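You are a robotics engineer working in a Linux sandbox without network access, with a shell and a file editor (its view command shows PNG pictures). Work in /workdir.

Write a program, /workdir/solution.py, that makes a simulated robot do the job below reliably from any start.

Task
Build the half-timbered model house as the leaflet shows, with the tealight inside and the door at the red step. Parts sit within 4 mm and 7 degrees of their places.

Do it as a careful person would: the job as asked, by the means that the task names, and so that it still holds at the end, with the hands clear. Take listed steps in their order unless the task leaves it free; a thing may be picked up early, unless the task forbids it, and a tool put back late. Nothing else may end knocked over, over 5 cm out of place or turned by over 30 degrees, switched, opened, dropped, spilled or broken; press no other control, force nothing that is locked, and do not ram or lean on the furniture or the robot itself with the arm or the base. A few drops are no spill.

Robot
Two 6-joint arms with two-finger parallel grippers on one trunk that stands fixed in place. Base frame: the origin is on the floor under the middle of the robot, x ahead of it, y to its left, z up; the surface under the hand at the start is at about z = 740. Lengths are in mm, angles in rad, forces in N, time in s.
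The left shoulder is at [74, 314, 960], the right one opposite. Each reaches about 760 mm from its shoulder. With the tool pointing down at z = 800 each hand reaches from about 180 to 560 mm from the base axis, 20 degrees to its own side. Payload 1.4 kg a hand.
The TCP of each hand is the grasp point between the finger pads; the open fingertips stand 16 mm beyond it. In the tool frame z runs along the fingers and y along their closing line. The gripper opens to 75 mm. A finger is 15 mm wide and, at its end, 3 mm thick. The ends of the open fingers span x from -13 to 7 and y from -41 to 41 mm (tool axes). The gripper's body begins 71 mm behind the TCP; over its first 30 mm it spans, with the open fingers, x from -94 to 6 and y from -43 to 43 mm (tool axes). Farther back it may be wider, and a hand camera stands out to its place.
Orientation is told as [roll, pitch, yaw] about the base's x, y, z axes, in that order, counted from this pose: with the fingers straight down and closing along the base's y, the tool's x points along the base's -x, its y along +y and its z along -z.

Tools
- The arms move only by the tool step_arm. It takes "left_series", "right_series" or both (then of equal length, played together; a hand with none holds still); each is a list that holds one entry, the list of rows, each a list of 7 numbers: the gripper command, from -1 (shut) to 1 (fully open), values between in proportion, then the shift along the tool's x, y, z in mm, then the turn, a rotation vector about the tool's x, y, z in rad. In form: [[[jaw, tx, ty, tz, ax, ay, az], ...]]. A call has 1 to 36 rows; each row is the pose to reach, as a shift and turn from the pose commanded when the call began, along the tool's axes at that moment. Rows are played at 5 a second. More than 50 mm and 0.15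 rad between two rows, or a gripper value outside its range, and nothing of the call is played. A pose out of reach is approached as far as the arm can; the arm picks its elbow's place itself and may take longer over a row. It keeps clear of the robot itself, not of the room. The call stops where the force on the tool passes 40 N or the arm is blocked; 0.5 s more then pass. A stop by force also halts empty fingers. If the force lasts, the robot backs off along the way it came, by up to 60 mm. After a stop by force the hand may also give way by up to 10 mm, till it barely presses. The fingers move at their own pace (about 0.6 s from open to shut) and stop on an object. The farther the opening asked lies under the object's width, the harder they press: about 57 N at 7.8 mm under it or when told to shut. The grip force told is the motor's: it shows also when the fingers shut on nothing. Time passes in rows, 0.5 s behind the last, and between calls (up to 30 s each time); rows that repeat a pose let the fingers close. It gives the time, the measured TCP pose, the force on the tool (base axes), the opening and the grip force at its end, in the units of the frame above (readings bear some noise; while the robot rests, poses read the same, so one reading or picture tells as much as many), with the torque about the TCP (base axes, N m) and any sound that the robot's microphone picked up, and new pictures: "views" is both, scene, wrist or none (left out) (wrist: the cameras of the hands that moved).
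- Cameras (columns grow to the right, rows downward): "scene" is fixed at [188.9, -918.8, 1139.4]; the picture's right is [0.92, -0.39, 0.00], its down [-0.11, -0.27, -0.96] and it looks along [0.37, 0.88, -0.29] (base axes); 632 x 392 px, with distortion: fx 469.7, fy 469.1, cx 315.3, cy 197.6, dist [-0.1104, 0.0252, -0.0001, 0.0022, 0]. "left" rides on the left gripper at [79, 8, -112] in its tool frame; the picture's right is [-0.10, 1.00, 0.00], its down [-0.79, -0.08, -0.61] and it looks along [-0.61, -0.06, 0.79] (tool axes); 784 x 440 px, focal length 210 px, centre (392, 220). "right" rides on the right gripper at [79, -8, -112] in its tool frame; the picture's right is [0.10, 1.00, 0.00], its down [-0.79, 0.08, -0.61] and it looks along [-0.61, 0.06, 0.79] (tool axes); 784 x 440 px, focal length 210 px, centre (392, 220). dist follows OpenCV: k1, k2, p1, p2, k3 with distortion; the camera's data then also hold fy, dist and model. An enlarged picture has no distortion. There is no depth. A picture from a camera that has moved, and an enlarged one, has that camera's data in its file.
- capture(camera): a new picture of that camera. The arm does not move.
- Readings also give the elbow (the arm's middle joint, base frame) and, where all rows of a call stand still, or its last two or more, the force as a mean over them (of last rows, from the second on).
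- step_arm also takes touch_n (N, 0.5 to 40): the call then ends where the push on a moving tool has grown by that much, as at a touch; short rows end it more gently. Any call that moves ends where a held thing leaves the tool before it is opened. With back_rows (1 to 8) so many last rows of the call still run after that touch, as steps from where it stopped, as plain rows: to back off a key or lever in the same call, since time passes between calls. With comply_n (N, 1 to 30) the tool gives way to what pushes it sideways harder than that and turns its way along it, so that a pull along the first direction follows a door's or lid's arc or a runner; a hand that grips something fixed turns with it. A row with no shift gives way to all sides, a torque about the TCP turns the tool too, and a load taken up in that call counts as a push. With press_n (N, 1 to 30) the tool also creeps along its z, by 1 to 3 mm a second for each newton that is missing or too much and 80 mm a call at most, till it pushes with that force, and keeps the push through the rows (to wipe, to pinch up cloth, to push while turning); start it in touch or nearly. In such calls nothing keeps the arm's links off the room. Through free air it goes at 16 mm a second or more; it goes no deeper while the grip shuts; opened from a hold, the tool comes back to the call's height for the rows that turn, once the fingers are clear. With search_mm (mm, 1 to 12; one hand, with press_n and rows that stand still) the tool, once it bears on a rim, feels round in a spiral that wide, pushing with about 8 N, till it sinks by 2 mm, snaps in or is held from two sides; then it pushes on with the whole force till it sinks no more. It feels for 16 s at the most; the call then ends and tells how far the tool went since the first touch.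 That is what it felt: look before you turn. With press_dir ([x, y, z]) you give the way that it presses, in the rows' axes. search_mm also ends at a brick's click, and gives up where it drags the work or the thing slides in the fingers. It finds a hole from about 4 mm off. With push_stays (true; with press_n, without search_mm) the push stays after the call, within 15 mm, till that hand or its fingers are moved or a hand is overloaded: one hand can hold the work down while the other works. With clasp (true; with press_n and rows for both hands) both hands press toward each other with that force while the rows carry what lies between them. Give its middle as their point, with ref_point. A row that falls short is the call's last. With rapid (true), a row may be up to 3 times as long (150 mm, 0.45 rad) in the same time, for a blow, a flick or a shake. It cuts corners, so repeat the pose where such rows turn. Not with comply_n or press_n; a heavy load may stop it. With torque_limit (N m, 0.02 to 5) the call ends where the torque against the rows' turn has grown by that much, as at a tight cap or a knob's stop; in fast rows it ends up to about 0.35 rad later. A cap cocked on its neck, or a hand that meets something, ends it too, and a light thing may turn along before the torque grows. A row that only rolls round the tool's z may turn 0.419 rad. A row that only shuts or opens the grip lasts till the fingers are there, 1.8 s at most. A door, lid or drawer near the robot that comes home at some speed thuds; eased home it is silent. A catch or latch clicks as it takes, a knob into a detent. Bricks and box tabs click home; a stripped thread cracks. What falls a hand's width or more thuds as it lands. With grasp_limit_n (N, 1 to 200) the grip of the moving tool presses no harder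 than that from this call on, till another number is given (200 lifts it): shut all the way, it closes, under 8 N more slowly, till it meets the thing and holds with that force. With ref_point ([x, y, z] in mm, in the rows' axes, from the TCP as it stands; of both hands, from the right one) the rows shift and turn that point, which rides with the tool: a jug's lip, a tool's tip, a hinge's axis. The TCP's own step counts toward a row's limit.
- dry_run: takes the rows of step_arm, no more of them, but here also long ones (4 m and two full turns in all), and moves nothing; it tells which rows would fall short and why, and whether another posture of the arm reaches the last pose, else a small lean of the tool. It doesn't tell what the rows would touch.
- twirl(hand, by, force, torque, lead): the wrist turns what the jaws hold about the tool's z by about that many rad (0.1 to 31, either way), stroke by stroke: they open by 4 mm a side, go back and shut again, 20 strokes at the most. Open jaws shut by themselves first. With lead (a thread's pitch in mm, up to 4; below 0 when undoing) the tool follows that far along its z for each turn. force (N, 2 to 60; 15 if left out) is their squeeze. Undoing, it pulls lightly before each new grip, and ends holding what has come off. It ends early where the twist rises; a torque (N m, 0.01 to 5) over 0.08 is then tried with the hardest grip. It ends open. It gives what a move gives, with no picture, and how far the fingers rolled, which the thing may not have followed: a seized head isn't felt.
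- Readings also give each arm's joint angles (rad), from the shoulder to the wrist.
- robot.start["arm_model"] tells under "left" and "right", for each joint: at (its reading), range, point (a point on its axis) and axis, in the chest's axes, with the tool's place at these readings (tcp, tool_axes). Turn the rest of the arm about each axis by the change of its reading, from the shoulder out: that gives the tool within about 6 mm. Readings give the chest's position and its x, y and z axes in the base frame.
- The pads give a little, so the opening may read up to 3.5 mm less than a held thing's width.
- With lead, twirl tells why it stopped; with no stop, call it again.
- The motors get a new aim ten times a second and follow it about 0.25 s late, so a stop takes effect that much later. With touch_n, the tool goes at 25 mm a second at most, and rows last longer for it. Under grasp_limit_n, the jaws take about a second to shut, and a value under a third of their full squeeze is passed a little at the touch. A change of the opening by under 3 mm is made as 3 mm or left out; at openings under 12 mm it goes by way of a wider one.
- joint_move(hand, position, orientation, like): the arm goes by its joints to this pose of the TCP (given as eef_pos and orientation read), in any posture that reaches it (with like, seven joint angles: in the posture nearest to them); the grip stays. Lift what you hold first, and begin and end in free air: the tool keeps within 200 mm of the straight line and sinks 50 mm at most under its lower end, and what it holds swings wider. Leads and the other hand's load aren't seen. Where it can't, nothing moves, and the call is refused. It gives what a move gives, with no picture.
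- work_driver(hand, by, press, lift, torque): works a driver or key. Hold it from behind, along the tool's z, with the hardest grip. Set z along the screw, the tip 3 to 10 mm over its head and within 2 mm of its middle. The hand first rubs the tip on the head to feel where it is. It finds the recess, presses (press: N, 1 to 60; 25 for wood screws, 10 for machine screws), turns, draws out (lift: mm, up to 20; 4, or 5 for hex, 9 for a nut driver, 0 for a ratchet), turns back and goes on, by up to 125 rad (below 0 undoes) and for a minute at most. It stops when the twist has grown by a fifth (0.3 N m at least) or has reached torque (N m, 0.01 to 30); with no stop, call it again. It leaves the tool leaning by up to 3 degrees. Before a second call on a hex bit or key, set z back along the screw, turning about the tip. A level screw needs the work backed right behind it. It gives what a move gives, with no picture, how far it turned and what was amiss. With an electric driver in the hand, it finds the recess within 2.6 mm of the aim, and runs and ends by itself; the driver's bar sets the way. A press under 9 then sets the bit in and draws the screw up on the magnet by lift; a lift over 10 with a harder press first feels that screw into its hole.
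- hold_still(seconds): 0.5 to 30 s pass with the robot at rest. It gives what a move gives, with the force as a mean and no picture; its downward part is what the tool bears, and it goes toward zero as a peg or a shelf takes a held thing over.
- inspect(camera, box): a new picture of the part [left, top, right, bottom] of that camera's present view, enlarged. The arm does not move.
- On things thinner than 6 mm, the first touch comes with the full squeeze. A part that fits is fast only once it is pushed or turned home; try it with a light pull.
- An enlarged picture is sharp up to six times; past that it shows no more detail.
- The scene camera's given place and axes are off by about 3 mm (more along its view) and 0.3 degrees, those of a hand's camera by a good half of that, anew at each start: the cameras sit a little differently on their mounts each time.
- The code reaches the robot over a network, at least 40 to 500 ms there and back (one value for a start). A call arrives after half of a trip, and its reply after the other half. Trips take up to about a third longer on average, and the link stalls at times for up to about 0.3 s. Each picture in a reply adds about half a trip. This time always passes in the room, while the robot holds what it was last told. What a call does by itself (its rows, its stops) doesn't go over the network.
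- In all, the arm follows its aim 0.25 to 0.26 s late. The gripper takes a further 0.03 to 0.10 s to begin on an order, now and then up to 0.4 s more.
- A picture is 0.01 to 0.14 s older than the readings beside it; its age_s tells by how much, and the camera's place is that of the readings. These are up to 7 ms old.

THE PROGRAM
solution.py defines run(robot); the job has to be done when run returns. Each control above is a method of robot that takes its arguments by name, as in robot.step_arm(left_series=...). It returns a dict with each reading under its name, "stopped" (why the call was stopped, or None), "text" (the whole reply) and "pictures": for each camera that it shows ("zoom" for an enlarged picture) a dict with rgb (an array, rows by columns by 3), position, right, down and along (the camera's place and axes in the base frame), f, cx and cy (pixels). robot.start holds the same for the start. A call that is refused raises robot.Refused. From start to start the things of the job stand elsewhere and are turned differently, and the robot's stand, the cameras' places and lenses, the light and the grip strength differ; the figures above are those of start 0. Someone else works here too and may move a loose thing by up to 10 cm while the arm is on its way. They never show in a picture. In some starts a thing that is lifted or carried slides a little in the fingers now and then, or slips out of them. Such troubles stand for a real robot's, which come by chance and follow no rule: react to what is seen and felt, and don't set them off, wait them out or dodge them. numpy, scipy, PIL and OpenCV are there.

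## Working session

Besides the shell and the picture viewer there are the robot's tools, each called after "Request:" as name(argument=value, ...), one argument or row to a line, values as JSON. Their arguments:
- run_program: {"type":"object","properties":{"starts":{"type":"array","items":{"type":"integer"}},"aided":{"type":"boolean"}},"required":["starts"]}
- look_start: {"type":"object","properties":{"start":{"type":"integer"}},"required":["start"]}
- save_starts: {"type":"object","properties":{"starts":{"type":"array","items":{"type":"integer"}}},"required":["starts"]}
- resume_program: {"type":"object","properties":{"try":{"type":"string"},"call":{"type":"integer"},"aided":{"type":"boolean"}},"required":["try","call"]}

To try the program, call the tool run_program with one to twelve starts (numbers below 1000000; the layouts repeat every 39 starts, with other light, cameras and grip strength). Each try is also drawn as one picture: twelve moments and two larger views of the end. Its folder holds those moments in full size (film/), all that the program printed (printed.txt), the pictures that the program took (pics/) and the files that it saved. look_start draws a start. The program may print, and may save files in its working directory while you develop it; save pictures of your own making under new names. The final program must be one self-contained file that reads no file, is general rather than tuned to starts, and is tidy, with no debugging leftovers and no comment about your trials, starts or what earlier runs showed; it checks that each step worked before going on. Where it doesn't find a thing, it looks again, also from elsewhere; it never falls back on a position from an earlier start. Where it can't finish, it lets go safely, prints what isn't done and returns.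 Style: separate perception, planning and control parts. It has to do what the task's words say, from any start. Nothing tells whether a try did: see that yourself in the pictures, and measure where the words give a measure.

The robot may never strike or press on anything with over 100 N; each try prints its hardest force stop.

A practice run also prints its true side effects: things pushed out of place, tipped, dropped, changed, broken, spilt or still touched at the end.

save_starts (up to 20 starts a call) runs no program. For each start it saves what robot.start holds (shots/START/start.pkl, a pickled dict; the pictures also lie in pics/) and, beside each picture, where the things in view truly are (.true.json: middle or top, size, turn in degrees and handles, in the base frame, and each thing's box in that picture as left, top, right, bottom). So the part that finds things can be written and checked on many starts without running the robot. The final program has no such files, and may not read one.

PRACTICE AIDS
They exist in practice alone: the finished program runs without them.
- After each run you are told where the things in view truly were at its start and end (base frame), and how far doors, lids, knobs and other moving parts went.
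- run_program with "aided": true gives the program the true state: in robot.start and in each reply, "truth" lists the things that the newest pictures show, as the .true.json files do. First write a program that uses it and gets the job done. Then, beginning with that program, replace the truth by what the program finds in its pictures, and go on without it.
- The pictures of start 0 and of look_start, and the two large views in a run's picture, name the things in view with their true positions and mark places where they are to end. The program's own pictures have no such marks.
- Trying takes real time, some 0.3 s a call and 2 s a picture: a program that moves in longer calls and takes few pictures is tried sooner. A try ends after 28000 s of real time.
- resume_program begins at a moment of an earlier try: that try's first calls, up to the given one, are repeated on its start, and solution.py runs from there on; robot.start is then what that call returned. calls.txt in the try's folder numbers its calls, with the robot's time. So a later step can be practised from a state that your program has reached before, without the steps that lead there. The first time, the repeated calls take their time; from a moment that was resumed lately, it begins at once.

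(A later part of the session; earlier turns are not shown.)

```bash
cd /workdir && wc -l src/*.py
```

```text
    17 src/00_head.py
   268 src/10_geometry.py
   257 src/20_parts.py
    99 src/25_arm.py
   207 src/30_vision.py
   156 src/35_search.py
   220 src/40_world.py
   188 src/45_sight.py
    70 src/47_ground.py
   170 src/50_room.py
   426 src/55_plan.py
   280 src/56_shove.py
   124 src/57_site.py
   183 src/60_control.py
    71 src/65_crew.py
   198 src/68_lookout.py
   224 src/70_skills.py
   118 src/80_job.py
  3276 total
```

```bash
cd /workdir && cat src/00_head.py src/10_geometry.py src/20_parts.py src/25_arm.py
```

```text
"""Builds the half-timbered model house with two camera-guided arms."""

import os

os.environ.setdefault("OPENBLAS_NUM_THREADS", "1")

import contextlib
import functools
import heapq
import itertools

import cv2
import numpy as np
from scipy.optimize import linear_sum_assignment
from scipy.sparse.csgraph import dijkstra
from scipy.spatial.transform import Rotation

# ======================================================================
# Geometry: poses are 4 x 4 matrices, lengths mm, angles rad
# ======================================================================

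DEG = np.pi / 180
UP = np.array([0.0, 0.0, 1.0])


def rot_about(axis, angle):
    i, j = (axis + 1) % 3, (axis + 2) % 3
    out = np.zeros(np.shape(angle) + (3, 3))
    out[..., axis, axis] = 1
    out[..., i, i] = out[..., j, j] = np.cos(angle)
    out[..., j, i] = np.sin(angle)
    out[..., i, j] = -out[..., j, i]
    return out


rot_x, rot_y, rot_z = (functools.partial(rot_about, axis) for axis in range(3))


def rot_exp(vector):
    return cv2.Rodrigues(np.array(vector, float))[0]


def rot_log(matrix):
    return Rotation.from_matrix(matrix).as_rotvec()


def pose(position=(0, 0, 0), rotation=np.eye(3)):
    """One pose, or a stack of them; most functions here take either."""
    out = np.zeros(np.broadcast_shapes(np.shape(position)[:-1], rotation.shape[:-2]) + (4, 4))
    out[..., :3, :3], out[..., :3, 3], out[..., 3, 3] = rotation, position, 1
    return out


def flat_pose(x, y, z, yaw):
    return pose((x, y, z), rot_z(yaw))


def inverse(t):
    back = np.swapaxes(t[..., :3, :3], -1, -2)
    return pose(-(back @ t[..., :3, 3:])[..., 0], back)


def apply(t, points):
    moved = np.asarray(points, float) @ np.swapaxes(t[..., :3, :3], -1, -2)
    return moved + (t[..., None, :3, 3] if np.ndim(points) > 1 else t[..., :3, 3])


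def shifted(t, offset):
    return pose(t[..., :3, 3] + offset, t[..., :3, :3])


def turned_about(t, point, rotation):
    return pose(point, rotation) @ shifted(t, -np.asarray(point))


def twist_pose(twist):
    """The pose of a small motion given as shift and rotation vector."""
    return pose(twist[:3], rot_exp(twist[3:]))


def pose_twist(t):
    return np.r_[t[:3, 3], rot_log(t[:3, :3])]


def blend(a, b, share):
    turn = rot_exp(share * rot_log(a[:3, :3].T @ b[:3, :3]))
    return pose(a[:3, 3] + share * (b[:3, 3] - a[:3, 3]), a[:3, :3] @ turn)


def gap(a, b):
    """Distance and angle between two poses."""
    cos = (np.trace(a[:3, :3].T @ b[:3, :3]) - 1) / 2
    return np.linalg.norm(a[:3, 3] - b[:3, 3]), np.arccos(np.clip(cos, -1, 1))


def skew(v):
    return np.array([[0, -v[2], v[1]], [v[2], 0, -v[0]], [-v[1], v[0], 0]])


def adjoint(t):
    """Takes a twist in the frame t to the frame that t is given in."""
    out = np.zeros((6, 6))
    out[:3, :3] = out[3:, 3:] = t[:3, :3]
    out[:3, 3:] = skew(t[:3, 3]) @ t[:3, :3]
    return out


def yaw_of(t):
    return np.arctan2(t[1, 0] - t[0, 1], t[0, 0] + t[1, 1])


def wrap(angle, period=2 * np.pi):
    return (angle + period / 2) % period - period / 2


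def unit(v):
    return v / np.maximum(np.linalg.norm(v, axis=-1, keepdims=True), 1e-12)


def spread(*deviations):
    """A diagonal covariance."""
    return np.diag(np.square(np.hstack(deviations).astype(float)))


class Solid:
    """A convex body spanned between two outlines with equally many corners."""

    def __init__(self, lower, upper, colour):
        n = len(lower)
        self.corners = np.vstack([lower, upper]).astype(float)
        self.colour = colour
        faces = [list(range(n)), list(range(n, 2 * n))]
        faces += [[i, (i + 1) % n, n + (i + 1) % n, n + i] for i in range(n)]
        middle = self.corners.mean(0)
        planes, self.faces = [], faces
        for face in faces:
            ring = self.corners[face] - self.corners[face].mean(0)
            normal = unit(np.cross(ring, np.roll(ring, -1, 0)).sum(0))
            normal *= np.sign(normal @ (self.corners[face].mean(0) - middle))
            planes.append(np.r_[normal, (self.corners[face] @ normal).max()])
        self.planes = np.array(planes)
        self.edges = []  # two corners and the two faces that meet there
        for i in range(n):
            j = (i + 1) % n
            self.edges += [(i, j, 0, 2 + i), (n + i, n + j, 1, 2 + i), (j, n + j, 2 + i, 2 + j)]


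def prism(outline, low, high, colour, axis=2):
    """An outline in the other two axes, drawn out along one axis."""
    outline = np.array(outline, float)
    return Solid(np.insert(outline, axis, low, 1), np.insert(outline, axis, high, 1), colour)


def rectangle(x0, x1, y0, y1):
    return [(x0, y0), (x1, y0), (x1, y1), (x0, y1)]


def circle(radius, x=0.0, y=0.0, sides=16):
    angles = np.arange(sides) * 2 * np.pi / sides
    radius = radius * (1 + (np.pi / sides) ** 2 / 3)
    return np.c_[x + radius * np.cos(angles), y + radius * np.sin(angles)]


def block(x0, x1, y0, y1, z0, z1, colour):
    return prism(rectangle(x0, x1, y0, y1), z0, z1, colour)


def taper(lower, upper, z0, z1, colour):
    return Solid(np.insert(np.array(lower, float), 2, z0, 1),
                 np.insert(np.array(upper, float), 2, z1, 1), colour)


class Shape:
    """A union of solids, with points along the edges that a camera can see on it."""

    def __init__(self, solids, round_about_z=False):
        self.solids, self.round_about_z = solids, round_about_z
        self.planes = np.vstack([s.planes for s in solids])
        counts = [len(s.planes) for s in solids]
        self.first = np.r_[0, np.cumsum(counts)[:-1]]
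        self.colours = np.array([s.colour for s in solids])
        self.corners = np.vstack([s.corners for s in solids])
        self.low, self.high = self.corners.min(0), self.corners.max(0)
        self.middle = (self.low + self.high) / 2
        self.radius = np.linalg.norm(self.corners - self.middle, axis=1).max()

    def depths(self, points):
        """How far each point lies outside each solid (a lower bound; below 0 inside)."""
        heights = points @ self.planes[:, :3].T - self.planes[:, 3]
        return np.maximum.reduceat(heights, self.first, axis=1)

    def cast(self, origin, rays):
        """Where rays first meet the shape, in ray lengths, and the colour there."""
        slope = (rays @ self.planes[:, :3].T).astype(np.float32)
        slope[np.abs(slope) < 1e-9] = 1e-9
        reach = (self.planes[:, 3] - self.planes[:, :3] @ origin).astype(np.float32) / slope
        enter = np.maximum.reduceat(np.where(slope < 0, reach, -np.inf), self.first, axis=1)
        leave = np.minimum.reduceat(np.where(slope > 0, reach, np.inf), self.first, axis=1)
        enter[(enter > leave) | (enter < 0)] = np.inf
        nearest = enter.argmin(1)
        return enter[np.arange(len(rays)), nearest], self.colours[nearest]

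    def outline(self):
        """Edge points: place, direction, the normals beside them and the length that each stands for."""
        rows = []
        for solid in self.solids:
            for a, b, left, right in solid.edges:
                span = solid.corners[b] - solid.corners[a]
                length = np.linalg.norm(span)
                if length < 0.5:
                    continue
                count = max(1, int(length / 0.8))
                points = solid.corners[a] + np.outer((np.arange(count) + 0.5) / count, span)
                same = np.r_[span / length, solid.planes[left, :3], solid.planes[right, :3], length / count]
                rows.append(np.c_[points, np.tile(same, (count, 1))])
        rows = np.vstack(rows)
        across = np.cross(rows[:, 3:6], rows[:, 6:9])
        buried = np.ones(len(rows), bool)
        for angle in (np.arange(8) + 0.5) * np.pi / 4:
            probe = rows[:, :3] + 0.2 * (np.cos(angle) * rows[:, 6:9] + np.sin(angle) * across)
            buried &= self.depths(probe).min(1) < 0
        rows = rows[~buried]
        _, single = np.unique(np.round(rows[:, :3] / 0.25 + 0.137), axis=0, return_index=True)
        return rows[np.sort(single)]

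    def probes(self):
        """Points along the edges, close enough together to find where two shapes meet."""
        points = [np.linspace(s.corners[a], s.corners[b], int(np.linalg.norm(s.corners[a] - s.corners[b]) / 7) + 2)
                  for s in self.solids for a, b, _, _ in s.edges]
        points = np.unique(np.round(np.vstack(points), 1), axis=0)
        return points[self.depths(points).min(1) > -0.5]

    def skin(self):
        """Points strewn over the surface: place, normal, colour and the area that each stands for."""
        rng, rows = np.random.default_rng(0), []
        for solid in self.solids:
            for face, plane in zip(solid.faces, solid.planes):
                first, *rest = solid.corners[face]
                for b, c in zip(rest, rest[1:]):
                    area = np.linalg.norm(np.cross(b - first, c - first)) / 2
                    count = int(area / 25) + 1
                    points = rng.dirichlet([1, 1, 1], count) @ np.array([first, b, c])
                    rows.append(np.c_[points, np.tile(np.r_[plane[:3], solid.colour, area / count], (count, 1))])
        rows = np.vstack(rows)
        return rows[self.depths(rows[:, :3] + 0.005 * rows[:, 3:6]).min(1) > 0]

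    def cover(self):
        """A few points that stand for the whole surface."""
        points = np.vstack([self.corners, self.probes, self.skin[:, :3]])
        return points[np.unique(np.floor(points / 16), axis=0, return_index=True)[1]]


class Group:
    """Shapes that are taken as one rigid body, each with its pose in the group's frame."""

    def __init__(self, members):
        self.members = members
        self.round_about_z = all(shape.round_about_z for shape, _ in members)
        self.corners = np.vstack([apply(place, shape.corners) for shape, place in members])

    def posed(self, place):
        return [(shape, place @ inner) for shape, inner in self.members]

    def gather(self, name, vectors):
        """The members' rows of this name in the group's frame; the last column tells the member."""
        blocks = []
        for number, (shape, place) in enumerate(self.members):
            rows = getattr(shape, name).copy()
            for k in range(0, 3 * vectors + 3, 3):
                rows[:, k:k + 3] = rows[:, k:k + 3] @ place[:3, :3].T
            rows[:, :3] += place[:3, 3]
            blocks.append(np.c_[rows, np.full(len(rows), number)])
        return np.vstack(blocks)

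    def outline(self):
        return self.gather("outline", 3)

    def skin(self):
        return self.gather("skin", 1)
# ======================================================================
# The kit: what each part looks like, where it can be held, where it goes
# ======================================================================

COLOURS = {
    "unknown": (0, 0, 0), "hand": (30, 30, 30), "table": (70, 86, 64), "wood": (150, 115, 76),
    "stone": (82, 77, 71), "red": (108, 40, 31), "brass": (110, 78, 20), "dark": (14, 11, 9),
    "timber": (52, 37, 29), "plaster": (135, 130, 118), "brick": (104, 62, 45),
    "green": (40, 80, 55), "blue": (38, 67, 117), "yellow": (157, 137, 71), "wax": (135, 129, 111),
}
(UNKNOWN, HAND, TABLE, WOOD, STONE, RED, BRASS, DARK, TIMBER, PLASTER, BRICK, GREEN, BLUE,
 YELLOW, WAX) = range(len(COLOURS))

TABLE_Z = 740.0
BOARD_Z = 24.0
FRAME_Z = BOARD_Z + 78.0
GABLE_Z = FRAME_Z + 15.0
RIDGE_Z = GABLE_Z + 66.0
CHIMNEY_Z = RIDGE_Z + 22.0
SOCKETS = [(x, y) for x in (-75, 0, 75) for y in (-45, 45)]
ROOT_HALF = np.sqrt(0.5)
MAKESHIFT = 3.1


class Kind:
    """A kind of thing.

    A hold is a pad point, the closing direction, the width and a cost; from MAKESHIFT on, it only does
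    for moving the thing about the table. A shove is the point where a fingertip goes, the way that it
    pushes, the height of the wall that it meets, and how high up that wall it may touch; with no wall,
    it presses on the top and drags. The falls are the turns by which the thing can come to lie on a
    side, and the slack is how far the closing fingers can turn it on the table.
    """

    def __init__(self, name, solids, hull=None, turns=1, holds=(), depth=0.0, stand=0.0, weight=0.2, shoves=(), falls=(),
                 slack=30 * DEG):
        self.name, self.weight, self.shoves, self.falls, self.slack = name, weight, shoves, falls, slack
        self.shape = Shape(solids, round_about_z=turns > 4)
        self.hull = self.shape if hull is None else Shape(hull)
        self.turns = [flat_pose(0, 0, 0, 2 * np.pi * k / turns) for k in range(turns)]
        self.holds = holds
        self.depth = depth  # how far it is guided, along its own z, on the way into its place
        self.stand = stand  # height of its origin over the table when it stands upright
        self.slender = bool(falls) and self.hull.high[2] > 60
        self.leanings = [rot_exp(rot_log(falls[0]) * share) for share in (0.28, 0.5, 0.84) if self.slender]

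    def lying(self, turn, floor):
        """Its pose when it lies turned like this on a floor, with its middle over the origin."""
        return pose(np.r_[-(turn @ self.shape.middle)[:2], floor - (self.hull.corners @ turn[2]).min()], turn)


def bar(a, b, width):
    """The outline of a strip between two points."""
    a, b = np.array(a, float), np.array(b, float)
    side = unit(np.array([a[1] - b[1], b[0] - a[0]])) * width / 2
    return [a - side, b - side, b + side, a + side]


def shoves_around(half_x, half_y, along_x, along_y, floor, wall, highest=np.inf, askew=(0.0,)):
    """Shoves against the four walls of a rectangle."""
    return [(point, heading + turn, wall, highest) for turn in askew for s in (-1, 1) for point, heading in
            [((x, s * half_y, floor), -s * np.pi / 2) for x in along_x]
            + [((s * half_x, y, floor), (s + 1) * np.pi / 2) for y in along_y]]


def drags_from(points, turns=(-90, -60, -30, 0, 30, 60, 90)):
    """Drags from points on a top, and from those opposite, away from the middle."""
    return [((s * x, s * y, z), np.arctan2(s * y, s * x) + turn * DEG, 0, np.inf) for x, y, z in points for s in (-1, 1) for turn in turns]


def side_falls(count):
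    return [rot_y(np.pi / 2) @ rot_z(k * np.pi / 2) for k in range(count)]


def shallow_holds(z, aside, width, cost):
    """Holds near each face of a square upright, for the fingertips alone."""
    return [((-s * aside * np.sin(angle), s * aside * np.cos(angle), z), angle, width, cost)
            for angle in (0, np.pi / 2) for s in (-1, 1)]


def plinth_kind():
    hull = [block(-104.5, 104.5, -74.6, 74.6, 0, 12, STONE), block(-88, 88, -58, 58, 12, BOARD_Z, WOOD),
            block(-59.8, -15.2, -72.8, -58, 12, 20.5, RED)]
    outer, inner = circle(22.8, sides=14), circle(20, sides=14)
    ring = [prism([outer[k - 1], outer[k], inner[k], inner[k - 1]], BOARD_Z, 27.3, BRASS) for k in range(14)]
< truncated 32 characters > 6.45, y - 6.45, y + 6.45, BOARD_Z - 0.3, BOARD_Z + 0.02, DARK)
             for x, y in SOCKETS]
    shoves = [(point, *rest) for point, *rest in shoves_around(88, 58, (-73, -40, 0, 40, 73), (-43, 0, 43), 12, 12, askew=(-0.2, 0.2))
              if not (point[1] == -58 and -70 < point[0] < -5)]
    return Kind("plinth", hull + ring + holes, hull + [prism(circle(23.1, sides=8), BOARD_Z, 28, BRASS)],
                weight=12.0, shoves=shoves)


def tealight_kind():
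    body = prism(circle(19, sides=32), 0, 18.2, WAX)
    flame = [taper(circle(2.9, sides=10), circle(3.9, sides=10), 18.2, 22.5, BRASS),
             taper(circle(3.9, sides=10), circle(1.1, sides=10), 22.5, 32.5, BRASS)]
    hull = [prism(circle(18.8, sides=12), 0, 18.2, WAX), block(-3.5, 3.5, -3.5, 3.5, 18.2, 33, BRASS)]
    holds = [((0, 0, z), angle, 38, cost) for angle in np.arange(12) * np.pi / 12
             for z, cost in ((16.0, 0.0), (19.0, 0.6))]
    shoves = [((-19 * np.cos(angle), -19 * np.sin(angle), 9), angle, 9, 9) for angle in np.arange(24) * np.pi / 12]
    return Kind("tealight", [body] + flame, hull, 12, holds, 3.0, shoves=shoves, falls=side_falls(1), slack=0.0)


def post_kind(name, peg, corner):
    if corner:
        body = [(-10, 6, -10, 6), (6, 10, -10, -3.6), (-10, -3.6, 6, 10), (3.6, 10, 3.6, 10)]
    else:
        body = [(-6, 6, -3.6, 3.6), (-10, 10, 3.6, 10), (-10, 10, -10, -3.6)]
    tenon = block(-5.8, 5.8, -5.8, 5.8, -11, 0, TIMBER)
    top = 78 + peg
    solids = [block(*sides, 0, 78, TIMBER) for sides in body] + [
        tenon, prism(circle(3.9, sides=12), 78, top - 2, WOOD),
        taper(circle(3.9, sides=12), circle(2.7, sides=12), top - 2, top, WOOD)]
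    hull = [block(-10, 10, -10, 10, 0, 78, TIMBER), tenon, prism(circle(4, sides=6), 78, top, WOOD)]
    holds = [((0, 0, z), angle, 20, cost) for angle in (0, np.pi / 2) for z, cost in ((60, 0.0), (68, 0.2))]
    holds += shallow_holds(60, 5, 20, 1.5) + [((0, 0, z), angle, 20, MAKESHIFT) for angle in (0, np.pi / 2) for z in (14, 36)]
    return Kind(name, solids, hull, 1 if corner else 2, holds, 11.0, 11.0, falls=side_falls(4 if corner else 2))


def panel_kind(name, half, ground, prints):
    solids = [block(-half, half, -2.98, 2.98, 0, 77, WOOD), block(0.02 - half, half - 0.02, -3, 3, 0.02, 76.98, ground)]
    solids += [prism(outline, -3.01 - 0.01 * k, 3.01 + 0.01 * k, colour, 1)
               for k, (outline, colour) in enumerate(prints)]
    holds = [((x, 0, z), np.pi / 2, 6, abs(x) / 40 + cost) for x in (0, -8, 8, -15, 15)
             for z, cost in ((62, 0.0), (69, 0.4))]
    holds += [((0, y, z), 0, 2 * half, MAKESHIFT) for y in (-8.5, 8.5) for z in (44, 64) if 2 * half < 65]
    return Kind(name, solids, [block(-half, half, -3, 3, 0, 77, ground)], 2, holds, 78.0, falls=[rot_x(np.pi / 2)])


def braces(half):
    return [(bar((-half * side, 2.5), (half * side, 74.5), 6.8), TIMBER) for side in (-1, 1)]


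def frame_kind():
    beams = [block(-85, 85, 35, 55, 0, 14.8, TIMBER), block(-85, 85, -55, -35, 0, 14.8, TIMBER)]
    beams += [block(x - 10, x + 10, -35, 35, 0, 14.8, TIMBER) for x in (-75, 0, 75)]
    holes = [prism(circle(4.75, x, y, 12), 14.5, 14.82, DARK) for x, y in SOCKETS]
    holds = [((0, y, z), 0, 20, abs(y) / 20 + cost) for y in (0, -12, 12) for z, cost in ((11.5, 0.0), (14.5, 0.6))]
    shoves = shoves_around(85, 55, (-65, 0, 65), (-35, 35), 2, 13) + shoves_around(-65, -35, (-37, 37), (0,), 2, 13)
    return Kind("timber frame", beams + holes, beams, 2, holds, 25.0, weight=1.1, shoves=shoves)


def gable_kind():
    beam = block(-10, 10, -80, 80, 0, 12, TIMBER)
    wall = prism([(-70, 12), (70, 12), (16, 66), (-16, 66)], -4, 4, PLASTER, 0)
    extras, prints = [], [rectangle(-3.6, 3.6, 12, 65.98), rectangle(-40, 40, 34, 39.8)]
    for s in (-1, 1):
        extras.append(prism([(7.7 * s, 66), (16 * s, 66), (7.7 * s, 74.1)], -4, 4, TIMBER, 0))
        extras.append(prism([(70.7 * s, 12), (80 * s, 12), (76.3 * s, 17.6)], -6, 6, TIMBER, 0))
        prints.append([(60.3 * s, 12), (69.9 * s, 12), (15.9 * s, 65.98), (6.3 * s, 65.98)])
    prints = [prism(outline, -4.02, 4.02, TIMBER, 0) for outline in prints]
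    holds = [((0, y, z), 0, 8, cost) for y, z, cost in ((0, 50, 0.0), (0, 58, 0.3), (-20, 48, 0.9), (20, 48, 0.9))]
    shoves = shoves_around(10, 80, (0,), (-74, 74), 2, 16, 9)
    return Kind("gable", [beam, wall] + extras + prints, [beam, wall] + extras, 2, holds, 10.0, weight=0.7, shoves=shoves, slack=45 * DEG)


def ridge_kind():
    hull = [block(-100, 100, -6.9, 6.9, 0, 22, TIMBER),
            taper(rectangle(-69, 69, -6.8, 6.8), rectangle(-70.4, 70.4, -6.8, 6.8), -6, 0, TIMBER),
            block(-3.8, 3.8, -3.8, 3.8, 22, 31.7, WOOD)]
    holds = [((0, 0, z), np.pi / 2, 13.8, cost) for z, cost in ((12, 0.0), (17, 0.3))]
    holds += [((x, 0, 15), np.pi / 2, 13.8, 1.6) for x in (-30, 30)]
    holds += [((x, 0, 17), np.pi / 2, 13.8, 2.6) for x in (-50, 50)]
    holds += [((0, 0, z), 0, 7.6, MAKESHIFT) for z in (32, 34.5)]
    shoves = shoves_around(0, 6.9, (-60, -30, 30, 60), (), -4, 26, 6) + shoves_around(100, 6.9, (-88, 88), (0,), 2, 20, 12)
    return Kind("ridge beam", hull, hull, 2, holds, 8.1, 6.0, 0.5, shoves, slack=45 * DEG)


def roof_kind():
    def at(x, up, back=0.0):
        """A point of the dormer, up its front and back from it."""
        return x, -25.6 + ROOT_HALF * (up + back), 6 + ROOT_HALF * (up - back)

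    def pane(half, low, high, proud, colour):
        outline = rectangle(-half, half, low, high)
        return Solid([at(*p, -proud) for p in outline], [at(*p, 0.2) for p in outline], colour)

    front = [(-13.1, 29.5), (13.1, 29.5), (0, 41.6)]
    hull = [block(-100, 100, -42.95, 42.95, 0, 6, RED),
            prism([at(0, 0)[1:], at(0, 29.5)[1:], at(0, 29.5, 29.5)[1:]], -13.1, 13.1, PLASTER, 0),
            Solid([at(*p, 0.05) for p in front], [at(*p, p[1]) for p in front], RED)]
    hull += [block(x - 4, x + 4, -26, 26, -5, 0, WOOD) for x in (-65.5, 65.5)]
    prints = [Solid([at(*p) for p in front], [at(*p, 0.05) for p in front], PLASTER),
              pane(7.8, 7.7, 27.4, 0.02, TIMBER), pane(6.0, 9.5, 25.6, 0.04, YELLOW)]
    holds = [((0, -4.7, z), 0, 26.2, cost) for z, cost in ((16.5, 0.0), (19, 0.4), (21, 1.0))]
    shoves = shoves_around(100, 43, (-85, -45, 0, 45, 85), (-28, 0, 28), -2, 8) + drags_from([(58, 0, 6)])
    return Kind("roof half", hull + prints, hull, 1, holds, 7.5, 5.0, 0.9, shoves)


def chimney_kind():
    solids = [block(-11.8, 11.8, -11.8, 11.8, 0, 34.5, BRICK), block(-13.7, 13.7, -13.7, 13.7, 34.5, 37.5, STONE)]
    holds = [((0, 0, z), angle, 27.4, cost) for angle in (0, np.pi / 2) for z, cost in ((31, 0.0), (36, 0.3))]
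    return Kind("chimney", solids, solids, 4, holds + shallow_holds(37, 9, 27.4, 1.0), 9.7, weight=0.1,
                shoves=shoves_around(12, 12, (-4, 4), (-4, 4), 6, 31, 6), falls=side_falls(1))


PLINTH, TEALIGHT, FRAME = plinth_kind(), tealight_kind(), frame_kind()
GABLE, RIDGE, ROOF, CHIMNEY = gable_kind(), ridge_kind(), roof_kind(), chimney_kind()
CORNER_POST, WALL_POST = post_kind("corner post", 25, True), post_kind("wall post", 13, False)
PLASTER_PANEL = panel_kind("plaster panel", 30.9, PLASTER,
                           braces(28.5) + [(rectangle(-30.85, 30.85, 35.4, 41.6), TIMBER)])
BRICK_PANEL = panel_kind("brick panel", 38.45, BRICK, braces(36))
DOOR_PANEL = panel_kind("door panel", 30.9, PLASTER,
                        [(rectangle(-21, 21, 0.1, 66.7), TIMBER), (rectangle(-18, 18, 0.1, 63.4), GREEN)])
WINDOW_PANEL = panel_kind("window panel", 30.9, PLASTER,
                          [(rectangle(-24.7, 24.7, 25.5, 64), BLUE), (rectangle(-12.5, 12.5, 28.5, 61.5), YELLOW),
                           (rectangle(-30.85, 30.85, 20.5, 25.5), TIMBER)])
POST_RACK = Kind("post rack", [block(-75, 75, -48, 48, 0, 16.7, WOOD)])
PANEL_RACK = Kind("panel rack", [block(-100, 100, -61, 61, 0, 16.7, WOOD)])
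RACK_DEPTH = 13.0
BOARD_TOPS = {POST_RACK: 16.7, PANEL_RACK: 16.7, PLINTH: BOARD_Z}
LOPSIDED = (PLINTH, ROOF, POST_RACK)  # these look nearly the same when turned half round
TABLE_TOP = Shape([block(-3000, 3000, -3000, 3000, TABLE_Z - 30, TABLE_Z, TABLE)])

RACKED = {
    POST_RACK: [(kind, flat_pose(x, y, 17, yaw * DEG)) for kind, x, y, yaw in (
        (CORNER_POST, -52, 26, 0), (CORNER_POST, 0, 26, -90), (CORNER_POST, 52, 26, 0),
        (CORNER_POST, -52, -26, -90), (WALL_POST, 0, -26, 0), (WALL_POST, 52, -26, -90))],
    PANEL_RACK: [(kind, pose((x, y, 4))) for kind, x, y in (
        (DOOR_PANEL, -54, -46), (WINDOW_PANEL, 54, -46), (PLASTER_PANEL, -54, 0),
        (PLASTER_PANEL, 54, 0), (BRICK_PANEL, -54, 46), (BRICK_PANEL, 54, 46))],
}


def roof_seat(yaw):
    """A roof half lies on the gables' slopes with its eave against their stops."""
    eave = pose((0, -70.3, GABLE_Z + 11.7), rot_x(45 * DEG))
    return flat_pose(0, 0, 0, yaw) @ eave @ pose((0, 42.95, 0))


# The parts that a part rests on, and the points on them that decide where it goes.
CARRIERS = {
    GABLE: (FRAME, [(x, y, 15) for x, y in SOCKETS]),
    RIDGE: (GABLE, [(0, 0, 66)]),
    ROOF: (GABLE, [(0, 0, 45)]),
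    CHIMNEY: (RIDGE, [(-4, 0, 28), (4, 0, 28)]),
}
PEG_TOPS = (103.0, 91.0)  # a panel passes these on its way down to the grooves
ENTRY_SHIFTS = {ROOF: (0.0, 2.2)}  # where the way in lies beside the place itself
SIDE_PLAY = {ROOF: 2.7}  # farther aside than this, a runner rides on a gable

# The leaflet's steps: the parts of each, with their places on the plinth.
LEAFLET = [
    [(TEALIGHT, pose((0, 0, BOARD_Z)))],
    [(CORNER_POST, flat_pose(x, y, BOARD_Z, yaw * DEG))
     for x, y, yaw in ((-75, -45, 0), (75, -45, 90), (75, 45, 180), (-75, 45, -90))],
    [(WALL_POST, pose((0, y, BOARD_Z))) for y in (-45, 45)],
    [(PLASTER_PANEL, pose((x, 45, BOARD_Z))) for x in (-37.5, 37.5)],
    [(BRICK_PANEL, flat_pose(x, 0, BOARD_Z, 90 * DEG)) for x in (-75, 75)],
    [(WINDOW_PANEL, pose((37.5, -45, BOARD_Z))), (DOOR_PANEL, pose((-37.5, -45, BOARD_Z)))],
    [(FRAME, pose((0, 0, FRAME_Z)))],
    [(GABLE, pose((x, 0, GABLE_Z))) for x in (-75, 75)],
    [(RIDGE, pose((0, 0, RIDGE_Z)))],
    [(ROOF, roof_seat(yaw)) for yaw in (0, np.pi)],
    [(CHIMNEY, pose((0, 0, CHIMNEY_Z)))],
]
# ======================================================================
# The robot: kinematics and bodies. Side is +1 for the right arm, -1 for the left
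# ======================================================================

JOINT_LOW = np.array([-1.7, -0.9, 0.44, -1.52, 0.3, -2.04])
JOINT_HIGH = np.array([1.7, 1.9, 2.7, 1.52, 2.84, 2.04])
UPPER_ARM, FOREARM, ELBOW_SET, WRIST, WRIST_SKEW = 264.0, 245.0, 60.0, 73.5, 0.0058
TCP = np.array([44.0, 0.0, 166.8])
FINGERS_DOWN = np.diag([-1.0, 1.0, -1.0])
PAD = 8.0  # from the TCP to the middle of the part of the fingers that grips
FULL_OPENING = 75.0


def arm_base(side):
    return np.array([60.0, -300.0 * side, 960.0])


def chain(q, side):
    """A point on each joint's axis, the axes, and the tool's pose."""
    turn = rot_z(side * q[..., 0])
    points, axes = [arm_base(side) + 0 * turn[..., 0]], [side * turn[..., 2]]
    point = points[0] + 20 * turn[..., 0]
    for angle, link in ((q[..., 1], (0, 0, UPPER_ARM)), (q[..., 2], (-ELBOW_SET, 0, FOREARM)),
                        (q[..., 3] + WRIST_SKEW, (0, 0, WRIST))):
        points.append(point)
        axes.append(turn[..., 1])
        turn = turn @ rot_y(angle)
        point = point + turn @ link
    axes.append(side * turn[..., 0])
    turn = turn @ rot_x(side * (q[..., 4] - np.pi / 2))
    axes.append(side * turn[..., 2])
    turn = turn @ rot_z(side * q[..., 5])
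    return np.stack(points + [point, point], -2), np.stack(axes, -2), pose(point + turn @ TCP, turn)


def forward(q, side):
    return chain(q, side)[2]


def tool_jacobian(q, side):
    """Speed and spin of the TCP for each joint, in the base's axes."""
    points, axes, tool = chain(q, side)
    return np.vstack([np.cross(axes, tool[:3, 3] - points).T, axes.T])


def joints_for(tools, side):
    """Joint angles for tool poses; a pose out of reach gets a straight elbow."""
    turn = tools[..., :3, :3]
    centre = tools[..., :3, 3] - turn @ TCP - arm_base(side)
    swing = np.arctan2(centre[..., 1], centre[..., 0])
    cos, sin = np.cos(swing)[..., None], np.sin(swing)[..., None]
    outward = cos * turn[..., 0, :] + sin * turn[..., 1, :]
    across = cos * turn[..., 1, :] - sin * turn[..., 0, :]
    pitch = np.arctan2(outward[..., 2], turn[..., 2, 2]) % (2 * np.pi)
    cos, sin = np.cos(pitch), np.sin(pitch)
    first = cos[..., None] * outward - sin[..., None] * turn[..., 2, :]
    tilt = np.arcsin(np.clip(-across[..., 2], -1, 1))
    roll = np.arctan2(-first[..., 1], first[..., 0])
    out = np.hypot(centre[..., 0], centre[..., 1]) - 20 - WRIST * sin
    up = centre[..., 2] - WRIST * cos
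    lower = np.hypot(FOREARM, ELBOW_SET)
    bend_cos = (out ** 2 + up ** 2 - UPPER_ARM ** 2 - lower ** 2) / (2 * UPPER_ARM * lower)
    bend = np.arccos(np.clip(bend_cos, -1, 1))
    shoulder = np.arctan2(out, up) - np.arctan2(lower * np.sin(bend), UPPER_ARM + lower * np.cos(bend))
    elbow = bend + np.arctan2(ELBOW_SET, FOREARM)
    return np.stack([side * swing, shoulder, elbow, pitch - shoulder - elbow - WRIST_SKEW,
                     side * tilt + np.pi / 2, side * roll], -1)


def joint_room(q):
    """How far the joints stay from the limits that they work well within (below 0: beyond)."""
    return np.minimum(q - JOINT_LOW, JOINT_HIGH - q).min(-1)


def finger_shape(sign, grow=0.0):
    sections = [(16 + grow, -7, 7, 3), (0, -17, 7.5, 6.5), (-27, -41, 9, 13), (-48, -76, 10, 21), (-62, -96, 10, 25)]
    outlines = [rectangle(x0 - grow, x1 + grow, -sign * grow, sign * (thick + grow)) for _, x0, x1, thick in sections]
    return Shape([taper(outlines[k + 1], outlines[k], sections[k + 1][0], sections[k][0], HAND)
                  for k in range(len(sections) - 1)])


FINGERS = {sign: finger_shape(sign) for sign in (-1, 1)}
FINGER_SHADES = {sign: finger_shape(sign, 1.5) for sign in (-1, 1)}
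PALM = Shape([block(-96, 10, -48, 48, -92, -62, HAND), prism(circle(30, -44, 0, 8), -167, -92, HAND),
              block(-92, -68, -25, 25, -122, -92, HAND)])
CAMERA_MOUNT = Shape([block(72, 102, -23, 23, -138, -106, HAND), block(-20, 72, -15, 15, -133, -117, HAND)])
LINK_BALL = Shape([prism(circle(45, sides=8), -45, 45, HAND)])
STAND = Shape([block(-100, 166, -435, 435, 795, 850, HAND)])


def hand_bodies(opening, fingers=FINGERS):
    """The hand's shapes with their poses in the tool's frame; the fingers come first."""
    return [(fingers[s], pose((0, s * opening / 2, 0))) for s in (-1, 1)] + [(PALM, np.eye(4)), (CAMERA_MOUNT, np.eye(4))]


def link_balls(points):
    """Centres of balls that cover the arm between its joints, from the shoulder to the wrist."""
    shares = np.r_[np.arange(0, 2, 0.2), 2, 2.5, 3]
    return np.maximum(1 - np.abs(shares[:, None] - np.arange(4)), 0) @ points[..., 1:5, :]
```

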